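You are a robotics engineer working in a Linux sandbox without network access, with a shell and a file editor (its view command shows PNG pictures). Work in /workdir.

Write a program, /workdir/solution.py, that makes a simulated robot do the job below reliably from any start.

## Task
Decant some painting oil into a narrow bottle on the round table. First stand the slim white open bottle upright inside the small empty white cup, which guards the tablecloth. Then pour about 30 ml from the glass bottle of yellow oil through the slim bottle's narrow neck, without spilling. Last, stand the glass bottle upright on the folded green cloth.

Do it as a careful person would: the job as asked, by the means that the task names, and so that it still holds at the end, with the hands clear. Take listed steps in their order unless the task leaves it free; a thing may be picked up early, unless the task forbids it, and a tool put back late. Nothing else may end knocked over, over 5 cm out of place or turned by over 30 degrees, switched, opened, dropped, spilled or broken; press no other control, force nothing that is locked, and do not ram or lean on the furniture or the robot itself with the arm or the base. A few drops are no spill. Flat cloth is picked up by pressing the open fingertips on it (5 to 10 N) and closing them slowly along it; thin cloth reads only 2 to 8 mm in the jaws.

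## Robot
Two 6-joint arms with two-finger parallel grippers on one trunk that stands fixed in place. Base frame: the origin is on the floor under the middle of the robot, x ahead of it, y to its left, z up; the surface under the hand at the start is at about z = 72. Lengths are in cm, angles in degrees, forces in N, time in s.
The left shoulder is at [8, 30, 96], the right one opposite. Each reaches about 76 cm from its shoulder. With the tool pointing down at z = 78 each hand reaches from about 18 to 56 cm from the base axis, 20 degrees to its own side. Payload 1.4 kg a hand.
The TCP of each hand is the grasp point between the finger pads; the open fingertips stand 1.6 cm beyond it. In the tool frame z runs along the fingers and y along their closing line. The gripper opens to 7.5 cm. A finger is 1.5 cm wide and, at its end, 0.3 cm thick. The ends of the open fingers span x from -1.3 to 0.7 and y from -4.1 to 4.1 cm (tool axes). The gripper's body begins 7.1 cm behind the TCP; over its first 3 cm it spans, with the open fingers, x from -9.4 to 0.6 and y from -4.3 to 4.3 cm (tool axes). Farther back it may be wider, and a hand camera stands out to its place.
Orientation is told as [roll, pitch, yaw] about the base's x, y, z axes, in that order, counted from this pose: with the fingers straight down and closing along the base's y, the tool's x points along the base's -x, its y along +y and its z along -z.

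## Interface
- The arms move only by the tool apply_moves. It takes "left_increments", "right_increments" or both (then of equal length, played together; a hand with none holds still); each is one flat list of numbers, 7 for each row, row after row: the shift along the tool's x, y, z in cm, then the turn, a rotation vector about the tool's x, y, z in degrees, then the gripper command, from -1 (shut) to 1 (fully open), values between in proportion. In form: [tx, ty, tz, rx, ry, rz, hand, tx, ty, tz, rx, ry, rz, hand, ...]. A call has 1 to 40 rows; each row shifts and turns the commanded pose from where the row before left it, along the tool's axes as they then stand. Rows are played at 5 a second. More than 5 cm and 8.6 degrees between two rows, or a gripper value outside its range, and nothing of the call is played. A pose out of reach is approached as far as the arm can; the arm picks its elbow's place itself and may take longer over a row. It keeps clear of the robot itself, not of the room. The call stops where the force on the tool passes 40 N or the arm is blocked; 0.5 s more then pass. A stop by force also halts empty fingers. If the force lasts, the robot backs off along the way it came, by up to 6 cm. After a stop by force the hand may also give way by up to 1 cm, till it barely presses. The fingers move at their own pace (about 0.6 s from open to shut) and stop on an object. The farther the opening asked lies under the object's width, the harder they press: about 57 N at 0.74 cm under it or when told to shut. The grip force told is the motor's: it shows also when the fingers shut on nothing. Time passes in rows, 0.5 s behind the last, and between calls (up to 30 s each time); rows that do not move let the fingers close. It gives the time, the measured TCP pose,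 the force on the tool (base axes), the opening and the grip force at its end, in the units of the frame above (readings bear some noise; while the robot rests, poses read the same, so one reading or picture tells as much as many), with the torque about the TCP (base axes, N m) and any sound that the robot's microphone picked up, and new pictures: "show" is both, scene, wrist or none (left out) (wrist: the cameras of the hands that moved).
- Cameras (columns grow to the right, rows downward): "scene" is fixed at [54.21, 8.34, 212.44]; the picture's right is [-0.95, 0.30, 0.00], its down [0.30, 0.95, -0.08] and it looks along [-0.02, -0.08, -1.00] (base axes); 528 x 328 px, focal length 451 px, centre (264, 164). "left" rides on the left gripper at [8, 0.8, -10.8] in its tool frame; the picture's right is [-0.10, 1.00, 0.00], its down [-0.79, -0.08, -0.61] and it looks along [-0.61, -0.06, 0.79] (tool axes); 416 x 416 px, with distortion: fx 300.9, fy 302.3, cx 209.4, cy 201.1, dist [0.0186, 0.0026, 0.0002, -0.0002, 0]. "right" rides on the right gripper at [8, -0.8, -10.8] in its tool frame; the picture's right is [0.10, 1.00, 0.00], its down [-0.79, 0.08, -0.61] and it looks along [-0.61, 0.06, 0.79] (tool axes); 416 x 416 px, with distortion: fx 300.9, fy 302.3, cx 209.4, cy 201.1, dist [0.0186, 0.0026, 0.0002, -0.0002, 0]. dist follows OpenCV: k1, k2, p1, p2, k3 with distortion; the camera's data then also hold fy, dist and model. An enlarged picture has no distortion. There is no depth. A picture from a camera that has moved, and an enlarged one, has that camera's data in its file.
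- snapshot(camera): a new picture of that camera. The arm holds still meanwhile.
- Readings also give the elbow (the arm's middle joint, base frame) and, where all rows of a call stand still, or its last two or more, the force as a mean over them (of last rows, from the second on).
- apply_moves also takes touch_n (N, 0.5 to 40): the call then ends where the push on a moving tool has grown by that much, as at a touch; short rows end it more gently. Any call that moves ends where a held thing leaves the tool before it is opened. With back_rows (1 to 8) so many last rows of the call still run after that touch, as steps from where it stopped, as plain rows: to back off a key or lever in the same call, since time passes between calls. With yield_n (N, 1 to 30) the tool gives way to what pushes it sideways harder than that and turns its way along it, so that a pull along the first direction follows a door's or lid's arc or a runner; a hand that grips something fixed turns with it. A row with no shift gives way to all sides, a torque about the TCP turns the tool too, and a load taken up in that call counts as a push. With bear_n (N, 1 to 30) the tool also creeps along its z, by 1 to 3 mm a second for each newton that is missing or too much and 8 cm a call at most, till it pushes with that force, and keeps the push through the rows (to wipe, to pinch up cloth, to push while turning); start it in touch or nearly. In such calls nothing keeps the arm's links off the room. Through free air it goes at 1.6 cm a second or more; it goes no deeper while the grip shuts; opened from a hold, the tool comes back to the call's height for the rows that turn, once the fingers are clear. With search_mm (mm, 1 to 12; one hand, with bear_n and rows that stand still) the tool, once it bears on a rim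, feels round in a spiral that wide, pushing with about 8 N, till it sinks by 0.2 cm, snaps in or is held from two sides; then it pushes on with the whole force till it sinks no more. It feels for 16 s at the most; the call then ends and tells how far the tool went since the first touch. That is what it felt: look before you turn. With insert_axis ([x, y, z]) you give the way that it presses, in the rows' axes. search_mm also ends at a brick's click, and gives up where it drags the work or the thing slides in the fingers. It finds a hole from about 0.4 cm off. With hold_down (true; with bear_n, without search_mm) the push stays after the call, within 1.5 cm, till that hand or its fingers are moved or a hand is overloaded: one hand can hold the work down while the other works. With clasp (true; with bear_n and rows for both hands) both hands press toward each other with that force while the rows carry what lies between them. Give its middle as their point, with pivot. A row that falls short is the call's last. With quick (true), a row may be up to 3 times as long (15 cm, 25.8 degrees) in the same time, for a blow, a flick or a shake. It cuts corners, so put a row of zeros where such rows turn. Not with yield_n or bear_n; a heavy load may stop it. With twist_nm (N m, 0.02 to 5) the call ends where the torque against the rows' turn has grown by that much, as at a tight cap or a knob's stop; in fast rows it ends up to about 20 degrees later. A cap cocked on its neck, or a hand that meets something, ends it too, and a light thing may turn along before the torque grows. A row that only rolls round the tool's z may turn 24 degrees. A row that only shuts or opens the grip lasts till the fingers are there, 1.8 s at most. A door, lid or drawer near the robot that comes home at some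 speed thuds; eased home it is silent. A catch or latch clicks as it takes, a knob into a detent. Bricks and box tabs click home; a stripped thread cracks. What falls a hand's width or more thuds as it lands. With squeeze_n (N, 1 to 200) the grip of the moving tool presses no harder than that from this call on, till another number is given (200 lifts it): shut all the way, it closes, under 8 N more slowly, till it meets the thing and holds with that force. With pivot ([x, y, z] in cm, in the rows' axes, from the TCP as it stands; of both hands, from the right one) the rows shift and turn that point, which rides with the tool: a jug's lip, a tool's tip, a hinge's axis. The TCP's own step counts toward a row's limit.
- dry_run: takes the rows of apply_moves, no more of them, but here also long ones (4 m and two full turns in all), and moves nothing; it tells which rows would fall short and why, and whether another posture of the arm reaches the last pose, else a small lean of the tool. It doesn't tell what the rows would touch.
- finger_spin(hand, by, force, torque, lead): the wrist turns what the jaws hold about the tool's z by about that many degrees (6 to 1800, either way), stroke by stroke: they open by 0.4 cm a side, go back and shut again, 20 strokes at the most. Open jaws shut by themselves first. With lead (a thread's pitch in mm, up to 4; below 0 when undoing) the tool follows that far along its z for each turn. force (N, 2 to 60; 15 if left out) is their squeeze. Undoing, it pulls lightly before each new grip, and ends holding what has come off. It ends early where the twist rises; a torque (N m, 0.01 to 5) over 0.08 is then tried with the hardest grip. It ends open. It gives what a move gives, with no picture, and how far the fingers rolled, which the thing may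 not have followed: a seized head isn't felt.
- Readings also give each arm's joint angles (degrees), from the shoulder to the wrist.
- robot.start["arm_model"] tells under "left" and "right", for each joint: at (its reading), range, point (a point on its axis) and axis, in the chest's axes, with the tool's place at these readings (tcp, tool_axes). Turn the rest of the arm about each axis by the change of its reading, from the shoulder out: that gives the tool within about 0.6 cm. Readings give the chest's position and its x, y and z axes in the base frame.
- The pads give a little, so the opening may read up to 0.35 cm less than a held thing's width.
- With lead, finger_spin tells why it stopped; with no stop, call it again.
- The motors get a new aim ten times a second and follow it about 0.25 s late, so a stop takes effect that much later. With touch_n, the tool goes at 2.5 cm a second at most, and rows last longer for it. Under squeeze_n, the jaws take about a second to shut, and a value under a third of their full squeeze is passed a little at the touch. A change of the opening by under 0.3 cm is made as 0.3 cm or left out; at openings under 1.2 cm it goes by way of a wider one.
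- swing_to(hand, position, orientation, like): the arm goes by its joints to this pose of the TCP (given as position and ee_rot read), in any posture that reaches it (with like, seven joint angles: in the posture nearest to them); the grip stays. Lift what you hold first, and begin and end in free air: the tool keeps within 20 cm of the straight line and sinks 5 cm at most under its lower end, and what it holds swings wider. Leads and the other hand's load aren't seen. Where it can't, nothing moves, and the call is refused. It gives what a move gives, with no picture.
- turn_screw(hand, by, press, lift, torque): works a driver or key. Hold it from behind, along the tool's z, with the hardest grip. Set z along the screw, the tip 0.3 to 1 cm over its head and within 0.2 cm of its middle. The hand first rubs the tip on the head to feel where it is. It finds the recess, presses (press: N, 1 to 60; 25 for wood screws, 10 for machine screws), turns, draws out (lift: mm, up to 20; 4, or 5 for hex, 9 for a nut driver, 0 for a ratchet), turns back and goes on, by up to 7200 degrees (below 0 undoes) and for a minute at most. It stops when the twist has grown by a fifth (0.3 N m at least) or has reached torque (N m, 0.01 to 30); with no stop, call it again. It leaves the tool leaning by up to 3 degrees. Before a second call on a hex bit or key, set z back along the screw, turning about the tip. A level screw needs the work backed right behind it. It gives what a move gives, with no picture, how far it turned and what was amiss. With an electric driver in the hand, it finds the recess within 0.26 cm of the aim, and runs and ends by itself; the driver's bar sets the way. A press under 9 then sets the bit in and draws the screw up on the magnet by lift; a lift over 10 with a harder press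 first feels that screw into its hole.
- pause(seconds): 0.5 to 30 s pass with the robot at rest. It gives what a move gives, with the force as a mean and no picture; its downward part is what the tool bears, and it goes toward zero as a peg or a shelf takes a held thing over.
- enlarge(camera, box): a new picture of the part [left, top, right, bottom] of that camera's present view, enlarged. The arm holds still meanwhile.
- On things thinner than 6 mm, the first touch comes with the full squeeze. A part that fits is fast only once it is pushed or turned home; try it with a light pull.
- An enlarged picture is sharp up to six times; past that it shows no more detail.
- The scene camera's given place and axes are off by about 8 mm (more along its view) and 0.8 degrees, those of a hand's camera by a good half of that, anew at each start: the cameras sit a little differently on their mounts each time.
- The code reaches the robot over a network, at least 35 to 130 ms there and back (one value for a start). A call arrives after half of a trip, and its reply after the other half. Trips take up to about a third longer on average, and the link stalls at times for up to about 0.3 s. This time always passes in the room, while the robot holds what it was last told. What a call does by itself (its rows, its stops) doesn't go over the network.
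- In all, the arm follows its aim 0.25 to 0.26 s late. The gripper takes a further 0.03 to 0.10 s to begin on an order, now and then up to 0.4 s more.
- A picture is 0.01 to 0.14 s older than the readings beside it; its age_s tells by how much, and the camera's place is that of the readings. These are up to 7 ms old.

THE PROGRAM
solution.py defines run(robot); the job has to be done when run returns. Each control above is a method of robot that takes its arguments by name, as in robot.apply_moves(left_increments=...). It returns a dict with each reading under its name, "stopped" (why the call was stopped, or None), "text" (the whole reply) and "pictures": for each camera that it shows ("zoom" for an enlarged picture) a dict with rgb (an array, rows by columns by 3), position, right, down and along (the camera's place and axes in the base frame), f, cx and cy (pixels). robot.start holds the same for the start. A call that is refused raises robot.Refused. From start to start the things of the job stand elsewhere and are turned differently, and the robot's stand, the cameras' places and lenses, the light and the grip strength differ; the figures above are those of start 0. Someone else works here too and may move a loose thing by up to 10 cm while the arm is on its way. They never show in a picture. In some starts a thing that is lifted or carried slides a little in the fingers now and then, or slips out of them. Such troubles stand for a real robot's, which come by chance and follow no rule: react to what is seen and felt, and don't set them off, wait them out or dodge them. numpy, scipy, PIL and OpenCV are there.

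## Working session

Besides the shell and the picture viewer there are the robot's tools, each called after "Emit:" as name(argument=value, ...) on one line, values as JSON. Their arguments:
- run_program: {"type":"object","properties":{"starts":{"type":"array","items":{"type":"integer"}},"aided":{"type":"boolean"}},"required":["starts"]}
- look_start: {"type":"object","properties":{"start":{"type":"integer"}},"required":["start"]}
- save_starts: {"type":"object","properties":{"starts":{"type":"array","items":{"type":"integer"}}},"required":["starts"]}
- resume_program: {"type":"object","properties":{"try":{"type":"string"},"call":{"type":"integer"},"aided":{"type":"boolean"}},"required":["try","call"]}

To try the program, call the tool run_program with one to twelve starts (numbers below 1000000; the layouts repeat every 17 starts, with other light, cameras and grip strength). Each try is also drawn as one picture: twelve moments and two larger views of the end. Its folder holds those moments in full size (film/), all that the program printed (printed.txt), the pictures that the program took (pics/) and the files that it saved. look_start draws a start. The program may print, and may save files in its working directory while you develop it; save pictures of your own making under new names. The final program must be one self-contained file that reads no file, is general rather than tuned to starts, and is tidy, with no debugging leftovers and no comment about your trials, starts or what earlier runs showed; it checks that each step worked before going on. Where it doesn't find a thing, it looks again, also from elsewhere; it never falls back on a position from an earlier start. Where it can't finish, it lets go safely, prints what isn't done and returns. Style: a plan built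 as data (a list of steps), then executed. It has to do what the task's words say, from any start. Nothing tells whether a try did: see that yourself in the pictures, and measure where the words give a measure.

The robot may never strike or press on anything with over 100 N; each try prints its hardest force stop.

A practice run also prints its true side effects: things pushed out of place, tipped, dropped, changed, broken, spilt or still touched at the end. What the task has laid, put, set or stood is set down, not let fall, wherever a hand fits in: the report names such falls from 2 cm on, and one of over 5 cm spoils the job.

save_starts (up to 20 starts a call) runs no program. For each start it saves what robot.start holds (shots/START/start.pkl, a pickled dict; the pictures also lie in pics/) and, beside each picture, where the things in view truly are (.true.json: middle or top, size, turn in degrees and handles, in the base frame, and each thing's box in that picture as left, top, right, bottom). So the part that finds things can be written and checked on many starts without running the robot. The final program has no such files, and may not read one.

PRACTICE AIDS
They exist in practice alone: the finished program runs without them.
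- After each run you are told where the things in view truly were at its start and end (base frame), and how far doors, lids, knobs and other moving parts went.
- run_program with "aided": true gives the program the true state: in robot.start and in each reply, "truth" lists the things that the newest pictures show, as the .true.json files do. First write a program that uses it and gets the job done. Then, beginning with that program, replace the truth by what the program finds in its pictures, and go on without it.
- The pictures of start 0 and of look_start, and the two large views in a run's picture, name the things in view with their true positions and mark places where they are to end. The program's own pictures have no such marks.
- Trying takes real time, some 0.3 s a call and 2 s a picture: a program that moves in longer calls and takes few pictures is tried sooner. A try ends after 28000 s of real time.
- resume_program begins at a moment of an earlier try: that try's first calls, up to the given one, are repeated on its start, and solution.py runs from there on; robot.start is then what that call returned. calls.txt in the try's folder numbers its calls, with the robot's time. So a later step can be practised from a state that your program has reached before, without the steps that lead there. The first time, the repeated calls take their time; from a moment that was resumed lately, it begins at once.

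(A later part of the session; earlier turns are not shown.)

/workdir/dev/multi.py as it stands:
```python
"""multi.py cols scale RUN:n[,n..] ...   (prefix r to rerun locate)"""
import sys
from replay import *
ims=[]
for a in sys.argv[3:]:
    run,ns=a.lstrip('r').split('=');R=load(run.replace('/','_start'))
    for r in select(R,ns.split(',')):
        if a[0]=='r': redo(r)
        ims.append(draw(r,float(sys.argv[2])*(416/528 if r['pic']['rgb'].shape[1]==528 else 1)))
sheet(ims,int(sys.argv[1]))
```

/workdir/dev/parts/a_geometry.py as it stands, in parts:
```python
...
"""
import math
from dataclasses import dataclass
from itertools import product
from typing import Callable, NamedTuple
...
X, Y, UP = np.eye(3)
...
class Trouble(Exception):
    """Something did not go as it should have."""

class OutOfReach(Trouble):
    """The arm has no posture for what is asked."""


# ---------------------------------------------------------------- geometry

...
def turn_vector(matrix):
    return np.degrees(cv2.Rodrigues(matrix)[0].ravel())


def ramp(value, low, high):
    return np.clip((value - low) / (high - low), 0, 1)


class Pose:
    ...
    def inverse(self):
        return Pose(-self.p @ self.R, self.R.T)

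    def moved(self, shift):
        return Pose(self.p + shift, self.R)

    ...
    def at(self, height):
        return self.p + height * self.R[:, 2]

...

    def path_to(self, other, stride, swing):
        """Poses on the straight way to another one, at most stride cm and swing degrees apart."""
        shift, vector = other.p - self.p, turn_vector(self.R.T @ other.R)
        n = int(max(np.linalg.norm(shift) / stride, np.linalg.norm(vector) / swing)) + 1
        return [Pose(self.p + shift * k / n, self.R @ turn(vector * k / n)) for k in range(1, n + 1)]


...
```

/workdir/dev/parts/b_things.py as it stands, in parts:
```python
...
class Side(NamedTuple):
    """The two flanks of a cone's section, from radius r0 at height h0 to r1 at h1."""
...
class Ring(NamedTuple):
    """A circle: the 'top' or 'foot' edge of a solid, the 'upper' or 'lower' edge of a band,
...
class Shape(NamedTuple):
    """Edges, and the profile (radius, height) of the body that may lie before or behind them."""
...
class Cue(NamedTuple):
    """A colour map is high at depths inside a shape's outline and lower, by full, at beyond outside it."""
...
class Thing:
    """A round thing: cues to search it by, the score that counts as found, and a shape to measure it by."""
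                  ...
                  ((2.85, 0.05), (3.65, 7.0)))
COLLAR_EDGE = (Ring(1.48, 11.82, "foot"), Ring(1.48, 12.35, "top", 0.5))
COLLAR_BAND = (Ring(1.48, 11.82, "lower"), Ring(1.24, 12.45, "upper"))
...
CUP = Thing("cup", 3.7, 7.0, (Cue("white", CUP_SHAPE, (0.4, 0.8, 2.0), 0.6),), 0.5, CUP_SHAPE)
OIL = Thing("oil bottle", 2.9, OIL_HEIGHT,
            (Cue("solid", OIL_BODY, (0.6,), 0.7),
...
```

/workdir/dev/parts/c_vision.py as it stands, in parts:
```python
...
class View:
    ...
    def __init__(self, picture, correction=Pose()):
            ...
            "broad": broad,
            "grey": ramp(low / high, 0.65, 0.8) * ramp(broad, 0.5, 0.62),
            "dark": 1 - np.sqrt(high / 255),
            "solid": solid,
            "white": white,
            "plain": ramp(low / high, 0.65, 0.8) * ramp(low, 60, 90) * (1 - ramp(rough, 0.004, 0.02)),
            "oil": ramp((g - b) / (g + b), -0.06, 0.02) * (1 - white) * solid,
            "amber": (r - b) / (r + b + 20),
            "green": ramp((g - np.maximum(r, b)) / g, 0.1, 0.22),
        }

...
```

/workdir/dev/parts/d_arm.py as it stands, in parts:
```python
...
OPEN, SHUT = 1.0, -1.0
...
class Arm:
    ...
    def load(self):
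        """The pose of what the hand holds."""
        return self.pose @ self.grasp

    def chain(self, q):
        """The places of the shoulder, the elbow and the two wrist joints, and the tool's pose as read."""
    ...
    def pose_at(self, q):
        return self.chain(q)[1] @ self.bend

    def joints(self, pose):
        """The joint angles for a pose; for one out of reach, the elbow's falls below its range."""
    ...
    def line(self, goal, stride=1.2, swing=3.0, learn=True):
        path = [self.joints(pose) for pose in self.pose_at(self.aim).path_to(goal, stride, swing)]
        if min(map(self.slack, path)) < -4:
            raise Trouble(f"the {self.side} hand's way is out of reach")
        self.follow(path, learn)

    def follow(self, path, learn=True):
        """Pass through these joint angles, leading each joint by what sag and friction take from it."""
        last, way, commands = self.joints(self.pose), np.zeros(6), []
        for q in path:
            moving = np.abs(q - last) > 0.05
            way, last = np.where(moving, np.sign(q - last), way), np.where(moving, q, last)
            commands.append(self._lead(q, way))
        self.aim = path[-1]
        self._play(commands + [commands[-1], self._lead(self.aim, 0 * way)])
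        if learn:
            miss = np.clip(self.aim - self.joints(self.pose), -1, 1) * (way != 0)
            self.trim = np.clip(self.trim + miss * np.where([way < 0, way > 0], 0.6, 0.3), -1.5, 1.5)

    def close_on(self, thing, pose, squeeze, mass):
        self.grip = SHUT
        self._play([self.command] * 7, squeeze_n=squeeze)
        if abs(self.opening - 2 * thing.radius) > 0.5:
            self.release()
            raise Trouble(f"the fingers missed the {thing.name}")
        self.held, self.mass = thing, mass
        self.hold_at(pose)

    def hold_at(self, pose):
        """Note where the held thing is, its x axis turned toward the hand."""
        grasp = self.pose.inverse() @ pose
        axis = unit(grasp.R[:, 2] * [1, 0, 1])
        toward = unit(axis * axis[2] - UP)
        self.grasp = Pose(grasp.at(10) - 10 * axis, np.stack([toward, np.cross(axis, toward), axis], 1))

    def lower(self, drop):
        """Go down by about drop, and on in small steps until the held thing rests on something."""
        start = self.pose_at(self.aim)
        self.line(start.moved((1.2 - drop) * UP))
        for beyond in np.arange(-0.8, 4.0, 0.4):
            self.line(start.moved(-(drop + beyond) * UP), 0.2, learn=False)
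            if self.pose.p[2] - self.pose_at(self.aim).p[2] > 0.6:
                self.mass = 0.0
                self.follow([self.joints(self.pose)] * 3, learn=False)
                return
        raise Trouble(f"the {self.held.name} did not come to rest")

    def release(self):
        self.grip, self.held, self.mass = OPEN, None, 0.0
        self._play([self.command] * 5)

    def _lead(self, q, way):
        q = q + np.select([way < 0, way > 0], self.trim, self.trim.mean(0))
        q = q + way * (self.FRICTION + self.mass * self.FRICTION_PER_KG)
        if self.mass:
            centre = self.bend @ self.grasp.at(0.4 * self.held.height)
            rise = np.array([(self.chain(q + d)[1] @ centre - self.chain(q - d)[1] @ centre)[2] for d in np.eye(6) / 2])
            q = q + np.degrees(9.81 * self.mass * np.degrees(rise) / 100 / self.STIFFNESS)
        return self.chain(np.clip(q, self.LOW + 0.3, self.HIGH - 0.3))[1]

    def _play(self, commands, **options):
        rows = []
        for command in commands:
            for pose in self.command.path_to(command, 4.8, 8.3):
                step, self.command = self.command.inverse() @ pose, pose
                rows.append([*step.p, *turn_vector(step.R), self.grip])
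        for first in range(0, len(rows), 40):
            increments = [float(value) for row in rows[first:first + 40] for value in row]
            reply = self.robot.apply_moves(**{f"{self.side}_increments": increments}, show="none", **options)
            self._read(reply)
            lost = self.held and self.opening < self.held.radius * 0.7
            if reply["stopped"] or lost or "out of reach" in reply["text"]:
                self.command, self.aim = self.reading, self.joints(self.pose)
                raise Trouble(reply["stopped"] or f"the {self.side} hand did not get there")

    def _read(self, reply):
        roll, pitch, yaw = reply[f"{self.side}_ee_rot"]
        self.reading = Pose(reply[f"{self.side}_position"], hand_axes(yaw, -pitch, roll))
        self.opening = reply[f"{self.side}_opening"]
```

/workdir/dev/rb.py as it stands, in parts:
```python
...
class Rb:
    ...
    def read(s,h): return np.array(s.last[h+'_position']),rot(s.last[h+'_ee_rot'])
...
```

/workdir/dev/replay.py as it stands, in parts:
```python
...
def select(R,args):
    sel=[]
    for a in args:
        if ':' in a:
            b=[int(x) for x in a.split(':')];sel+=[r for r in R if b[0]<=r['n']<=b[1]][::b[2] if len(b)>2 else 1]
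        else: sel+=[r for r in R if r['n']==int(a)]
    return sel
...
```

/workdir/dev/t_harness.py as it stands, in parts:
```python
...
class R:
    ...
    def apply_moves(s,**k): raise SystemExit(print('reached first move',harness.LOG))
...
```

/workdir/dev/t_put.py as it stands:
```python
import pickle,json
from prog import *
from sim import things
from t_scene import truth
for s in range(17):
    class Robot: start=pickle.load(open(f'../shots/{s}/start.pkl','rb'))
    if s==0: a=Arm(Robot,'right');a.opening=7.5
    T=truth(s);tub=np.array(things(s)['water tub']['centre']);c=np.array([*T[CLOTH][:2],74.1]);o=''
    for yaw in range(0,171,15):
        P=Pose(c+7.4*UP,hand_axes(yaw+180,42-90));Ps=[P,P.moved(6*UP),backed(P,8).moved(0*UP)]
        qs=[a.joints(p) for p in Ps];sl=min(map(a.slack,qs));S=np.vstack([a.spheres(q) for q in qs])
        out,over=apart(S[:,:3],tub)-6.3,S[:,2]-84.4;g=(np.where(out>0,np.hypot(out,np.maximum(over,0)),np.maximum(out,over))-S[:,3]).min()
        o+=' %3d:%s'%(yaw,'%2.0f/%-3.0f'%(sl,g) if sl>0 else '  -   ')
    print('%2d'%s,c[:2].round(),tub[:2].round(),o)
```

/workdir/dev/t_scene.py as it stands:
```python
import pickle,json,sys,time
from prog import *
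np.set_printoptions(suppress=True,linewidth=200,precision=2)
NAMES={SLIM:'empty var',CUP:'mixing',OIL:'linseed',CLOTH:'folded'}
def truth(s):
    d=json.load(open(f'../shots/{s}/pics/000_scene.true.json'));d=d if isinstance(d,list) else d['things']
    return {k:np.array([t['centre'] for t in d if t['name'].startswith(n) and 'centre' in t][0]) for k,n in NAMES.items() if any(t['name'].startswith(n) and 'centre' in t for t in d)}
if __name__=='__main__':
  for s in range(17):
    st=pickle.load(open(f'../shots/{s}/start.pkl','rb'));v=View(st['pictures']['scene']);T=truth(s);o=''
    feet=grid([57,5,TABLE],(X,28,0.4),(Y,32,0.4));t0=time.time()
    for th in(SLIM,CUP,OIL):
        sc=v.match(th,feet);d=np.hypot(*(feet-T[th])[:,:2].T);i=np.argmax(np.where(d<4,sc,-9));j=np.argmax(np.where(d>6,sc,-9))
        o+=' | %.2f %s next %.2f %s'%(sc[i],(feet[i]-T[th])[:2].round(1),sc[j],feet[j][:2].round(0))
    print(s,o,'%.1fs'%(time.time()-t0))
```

```bash
cd /workdir/dev; sed -i 's/range(0,171,15)/range(55,106,5)/; s/backed(P,8).moved(0\*UP)/backed(P,3).moved(7*UP)/; s/%2.0f\/%-3.0f/%2.0f\/%-4.1f/; s/  -   /   -   /' t_put.py; python t_put.py
```

```text
 0 [ 54. -10.] [ 50. -41.]   55:   -     60:   -     65:   -     70:   -     75:   -     80: 5/6.9   85:13/6.9   90:19/7.1   95:12/7.4  100:   -    105:   -   
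 1 [ 54. -14.] [ 50. -41.]   55:   -     60:   -     65:   -     70:   -     75: 4/3.8   80:12/3.6   85:20/3.6   90:18/3.8   95:11/4.2  100:   -    105:   -   
 2 [ 60. -17.] [ 50. -48.]   55:   -     60:   -     65:   -     70: 2/8.2   75: 9/8.2   80: 9/8.5   85:   -     90:   -     95:   -    100:   -    105:   -   
 3 [ 51. -23.] [ 57. -48.]   55:   -     60:   -     65: 7/6.9   70:14/6.4   75:22/5.8   80:28/4.9   85:20/4.1   90:11/3.4   95: 1/3.0  100:   -    105:   -   
 4 [ 60. -21.] [ 57. -48.]   55:   -     60:   -     65: 0/5.2   70: 8/4.6   75:14/4.1   80: 4/3.9   85:   -     90:   -     95:   -    100:   -    105:   -   
 5 [ 48. -21.] [ 57. -48.]   55:   -     60:   -     65: 4/9.9   70:12/9.3   75:19/8.9   80:27/8.0   85:28/7.1   90:20/6.3   95:12/5.6  100: 3/5.1  105:   -   
 6 [ 58. -16.] [ 54. -45.]   55:   -     60:   -     65:   -     70:   -     75: 7/5.3   80:15/5.1   85:11/5.1   90:   -     95:   -    100:   -    105:   -   
 7 [ 46. -22.] [ 54. -45.]   55:   -     60:   -     65: 7/5.6   70:15/5.2   75:22/4.7   80:30/4.4   85:28/3.5   90:20/2.7   95:13/2.1  100: 5/1.8  105:   -   
 8 [ 49. -22.] [ 54. -45.]   55:   -     60:   -     65: 6/4.2   70:14/3.9   75:21/3.6   80:29/2.7   85:25/2.0   90:16/1.6   95: 8/1.3  100:   -    105:   -   
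 9 [ 63. -26.] [ 54. -52.]   55:   -     60: 0/4.1   65: 8/3.7   70: 8/3.6   75:   -     80:   -     85:   -     90:   -     95:   -    100:   -    105:   -   
10 [ 62. -20.] [ 54. -45.]   55:   -     60:   -     65:   -     70: 6/2.9   75: 9/2.9   80:   -     85:   -     90:   -     95:   -    100:   -    105:   -   
11 [ 62. -21.] [ 54. -52.]   55:   -     60:   -     65:   -     70: 7/7.9   75: 6/7.8   80:   -     85:   -     90:   -     95:   -    100:   -    105:   -   
12 [ 49. -16.] [ 47. -45.]   55:   -     60:   -     65:   -     70:   -     75: 7/5.6   80:15/5.2   85:22/5.0   90:29/5.1   95:20/5.3  100:11/5.8  105: 2/6.4 
13 [ 47. -22.] [ 57. -48.]   55:   -     60:   -     65: 4/10.0  70:12/9.3   75:20/8.8   80:27/8.1   85:28/7.1   90:20/6.3   95:12/5.6  100: 4/5.1  105:   -   
14 [ 60. -15.] [ 57. -48.]   55:   -     60:   -     65:   -     70:   -     75: 6/9.2   80:11/8.9   85:   -     90:   -     95:   -    100:   -    105:   -   
15 [ 58. -16.] [ 54. -45.]   55:   -     60:   -     65:   -     70: 1/5.3   75: 8/4.9   80:16/4.8   85: 9/4.9   90:   -     95:   -    100:   -    105:   -   
16 [ 55. -17.] [ 54. -45.]   55:   -     60:   -     65:   -     70: 1/5.5   75: 9/4.9   80:16/4.5   85:20/4.2   90:14/4.2   95: 2/4.4  100:   -    105:   -   
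```

```bash
cd /workdir/dev; python multi.py 3 1.1 016/1=58,61,64 2>&1 | tail -3
```

```text
(no output)
```

View /workdir/dev/m.png

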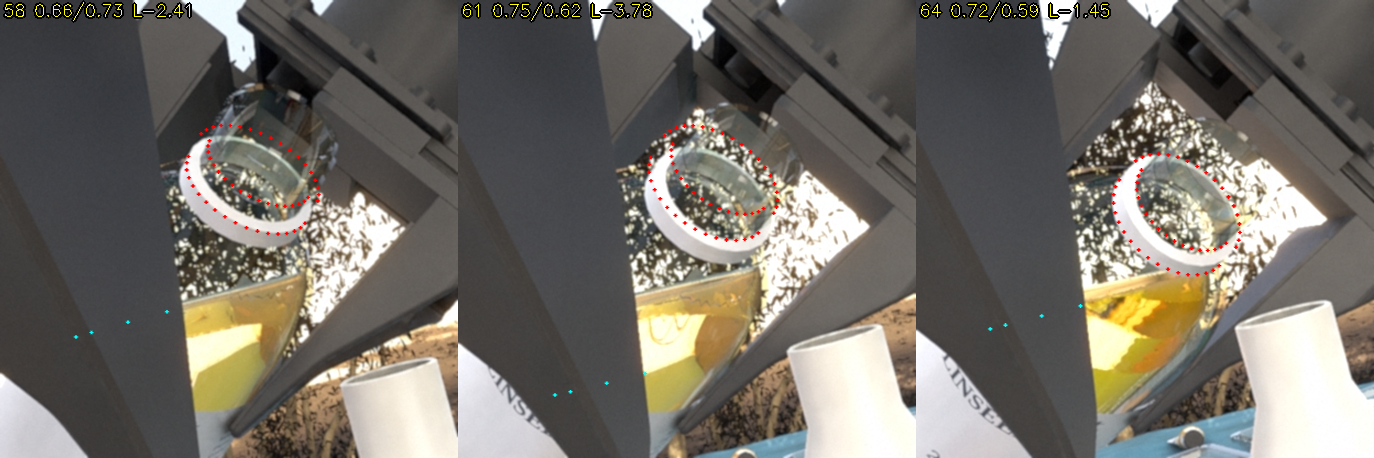

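```bash
cd /workdir/dev; cp -r parts parts_v1; python - <<'E'
import re
def sub(f,a,b):
    s=open(f).read();assert s.count(a)==1,(f,a,s.count(a));open(f,'w').write(s.replace(a,b))
f='parts/a_geometry.py'
sub(f,'''class OutOfReach(Trouble):
    """The arm has no posture for what is asked."""


''','')
sub(f,'''    def path_to(self''','''    def angle_to(self, other):
        return np.linalg.norm(turn_vector(self.R.T @ other.R))

    def path_to(self''')
sub(f,'''import math
''','''import math
from collections import Counter
''')
f='parts/b_things.py'
sub(f,'''COLLAR_EDGE =''','''RIM_SHAPE = Shape((Side(3.38, 4.5, 3.65, 7.0), Ring(3.65, 7.0, "top")), ((1.8, 0.0), (1.8, 20.0)))
COLLAR_EDGE =''')
sub(f,'''OIL = Thing(''','''RIM = Thing("cup's rim", 3.7, 7.0, (Cue("white", RIM_SHAPE, (0.15,), 0.4),), 0.5, RIM_SHAPE)
OIL = Thing(''')
f='parts/c_vision.py'
sub(f,'''ramp((g - np.maximum(r, b)) / g, 0.1, 0.22),''','''ramp((g - np.maximum(r, b)) / g, 0.1, 0.22) - (1 - solid) * (b > g),''')

f='parts/d_arm.py'
s=open(f).read()
a=s.index('    def follow(self');b=s.index('    def close_on(')
s=s[:a]+'''    def follow(self, path, learn=True):
        """Pass through these joint angles, leading each joint by what sag and friction take from it."""
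        for part in np.array_split(np.array(path), math.ceil(len(path) / 32)):
            last, way, commands = self.joints(self.pose), np.zeros(6), []
            for q in part:
                moving = np.abs(q - last) > 0.05
                way, last = np.where(moving, np.sign(q - last), way), np.where(moving, q, last)
                commands.append(self._lead(q, way))
            self.aim = part[-1]
            self._play(commands + [commands[-1], self._rest(self.aim)])
        if learn:
            miss = np.clip(self.aim - self.joints(self.pose), -1, 1) * (way != 0)
            self.trim = np.clip(self.trim + miss * np.where([way < 0, way > 0], 0.6, 0.3), -2.5, 2.5)

'''+s[b:]
a=s.index('    def close_on(');b=s.index('    def hold_at(')
s=s[:a]+'''    def close_on(self, thing, pose):
        self.grip = SHUT
        self._play([self.command] * 7, squeeze_n=thing.squeeze)
        if abs(self.opening - 2 * thing.radius) > 0.5:
            raise Trouble(f"the fingers missed the {thing.name}")
        self.held, self.mass = thing, thing.mass
        self.hold_at(pose)

'''+s[b:]
a=s.index('    def lower(');b=s.index('    def _read(')
s=s[:a]+'''    def lower(self, drop):
        """Go down by about drop, and on in small steps until the held thing rests on something."""
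        start = self.pose_at(self.aim)
        self.line(start.moved((1.2 - drop) * UP), 0.8)
        for beyond in np.arange(-0.8, 4.5, 0.4):
            before = self.pose.p[2]
            self.line(start.moved(-(drop + beyond) * UP), 0.2, learn=False)
            height = self.pose.p[2]
            if height - self.pose_at(self.aim).p[2] > 0.7 and before - height < 0.15:
                self.mass = 0.0
                self.follow([self.joints(self.pose)] * 3, learn=False)
                return
        raise Trouble(f"the {self.held.name} did not come to rest")

    def release(self):
        self.grip, self.held, self.mass = OPEN, None, 0.0
        self._play([self.command] * 5)

    def _sag(self, q):
        """The angles by which the joints give under the load."""
        if not self.mass:
            return np.zeros(6)
        centre = self.bend @ self.grasp.at(0.4 * self.held.height)
        rise = [(self.chain(q + d)[1] @ centre - self.chain(q - d)[1] @ centre)[2] for d in np.eye(6) / 2]
        return np.degrees(9.81 * self.mass * np.degrees(rise) / 100 / self.STIFFNESS)

    def _lead(self, q, way, ease=0.0):
        """The command that brings the joints to q; ease is the share of the friction that bears the load."""
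        friction, sag = self.FRICTION + self.mass * self.FRICTION_PER_KG, self._sag(q)
        q = q + np.select([way < 0, way > 0], self.trim, self.trim.mean(0))
        q = q + way * friction + sag - np.clip(sag, -ease * friction, ease * friction)
        return self.chain(np.clip(q, self.LOW + 0.3, self.HIGH - 0.3))[1]

    def _rest(self, q):
        """A command that holds the arm at q, near enough to it for the arm not to count as blocked."""
        for ease in np.linspace(0, 1, 11):
            command = self._lead(q, np.zeros(6), ease)
            if command.angle_to(self.chain(q)[1]) < 6.8:
                break
        return command

    def _play(self, commands, **options):
        rows = []
        for command in commands:
            for pose in self.command.path_to(command, 4.8, 8.3):
                step, self.command = self.command.inverse() @ pose, pose
                rows.append([*step.p, *turn_vector(step.R), self.grip])
        for first in range(0, len(rows), 40):
            increments = [float(value) for row in rows[first:first + 40] for value in row]
            reply = self.robot.apply_moves(**{f"{self.side}_increments": increments}, show="none", **options)
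            self._read(reply)
            stopped = reply["stopped"] or ""
            if self.held and (self.opening < 0.7 * self.held.radius or "left the tool" in stopped):
                self.dropped = self.held, self.load.p
                self.held, self.mass = None, 0.0
                stopped = stopped or None
            if stopped or stopped is None or "out of reach" in reply["text"]:
                self.aim = self.joints(self.pose)
                if stopped:
                    self.command = self.chain(self.aim + 0.7 * self._sag(self.aim))[1]
                raise Trouble(stopped or f"the {self.side} hand fell short or lost its hold")

'''+s[b:]
open(f,'w').write(s)
E
grep -n "out of reach" ../runs/*/printed.txt ../runs/*/trace.txt | cut -c1-420 | head -5
```

```text
../runs/016_start3/printed.txt:9:    raise Trouble(f"the {self.side} hand's way is out of reach")
../runs/016_start3/printed.txt:10:prog.Trouble: the right hand's way is out of reach
../runs/016_start3/trace.txt:61:    raise Trouble(f"the {self.side} hand's way is out of reach")
../runs/016_start3/trace.txt:62:prog.Trouble: the right hand's way is out of reach
```

```bash
cd /workdir; grep -rh "reach" runs/*/printed.txt runs/*/calls.txt 2>/dev/null | cut -c1-500 | sort | uniq -c | sort -rn | head -8; grep -rh "stopped" runs/*/printed.txt | cut -c1-260 | sort | uniq -c | sort -rn | head
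```

```text
      1 prog.Trouble: the right hand's way is out of reach
      1     raise Trouble(f"the {self.side} hand's way is out of reach")
      2     raise Trouble(reply["stopped"] or f"the {self.side} hand did not get there")
      1 prog.Trouble: stopped in row 8 (right hand): the held thing left the tool; the commanded pose is now the measured one
      1 prog.Trouble: stopped in row 3 (right hand): the arm was blocked; the commanded pose is now the measured one
      1 9 down l t 19.2 err [-0.18  0.15  2.96] F [0.6, 0.2, 0.0] q [-24.  45.  91. -15.   0.  -0.] dq [ 0.1 -4.1 -0.8  5.4 -0.1 -0.2] op 2.93 stopped in row 3 (left hand): the force on the tool changed by as much as was asked; the commanded pose now lies on the row's
      1 7 dt 0.9 gap 6.83 ang 7.6 [ 0.2  4.3  3.1  0.2 -0.2  0.1] [0.8, -0.1, 1.3] stopped in row 1 (left hand): the force on the tool passed its limit at 40 N (the readings are from after the stop); the commanded pose is now the measured one
      1 5 dt 1.3 gap 9.68 ang 14.0 mv 2.62 [ 0.2 -3.2 -2.7 -7.9  0.   1.1] [0.8, -0.3, -1.7] stopped in row 1 (right hand): the arm was blocked; the comm
      1 4 dt 1.3 gap 6.54 ang 8.6 mv 2.72 [ 0.1 -1.8 -3.3 -3.5  0.1  0.6] [0.1, -0.4, -0.6] stopped in row 1 (right hand): the arm was blocked; the comm
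      1 4 dt 1.3 gap 12.66 ang 16.9 mv 2.44 [  0.1  -1.3 -10.1  -5.3   0.1   1.7] [2.0, 0.2, -1.4] stopped in row 1 (right hand): the arm was blocked; the comm
      1 35 76 r t 56.5 err [-0.79 -0.44 -2.68] q [ 26.  55.  73. -13. -10.  92.] dq [-0.1  0.9  0.5  3.1  0.1 -0.4] op 5.71 stopped in row 1 (right hand): the arm was blocked; the commanded pose is now the measured one
      1 3 dt 1.2 gap 7.77 ang 10.3 mv 2.21 [ 0.1 -0.4 -6.9 -2.9  0.2  0.6] [1.5, -0.1, -1.5] stopped in row 1 (right hand): the arm was blocked; the comm
```

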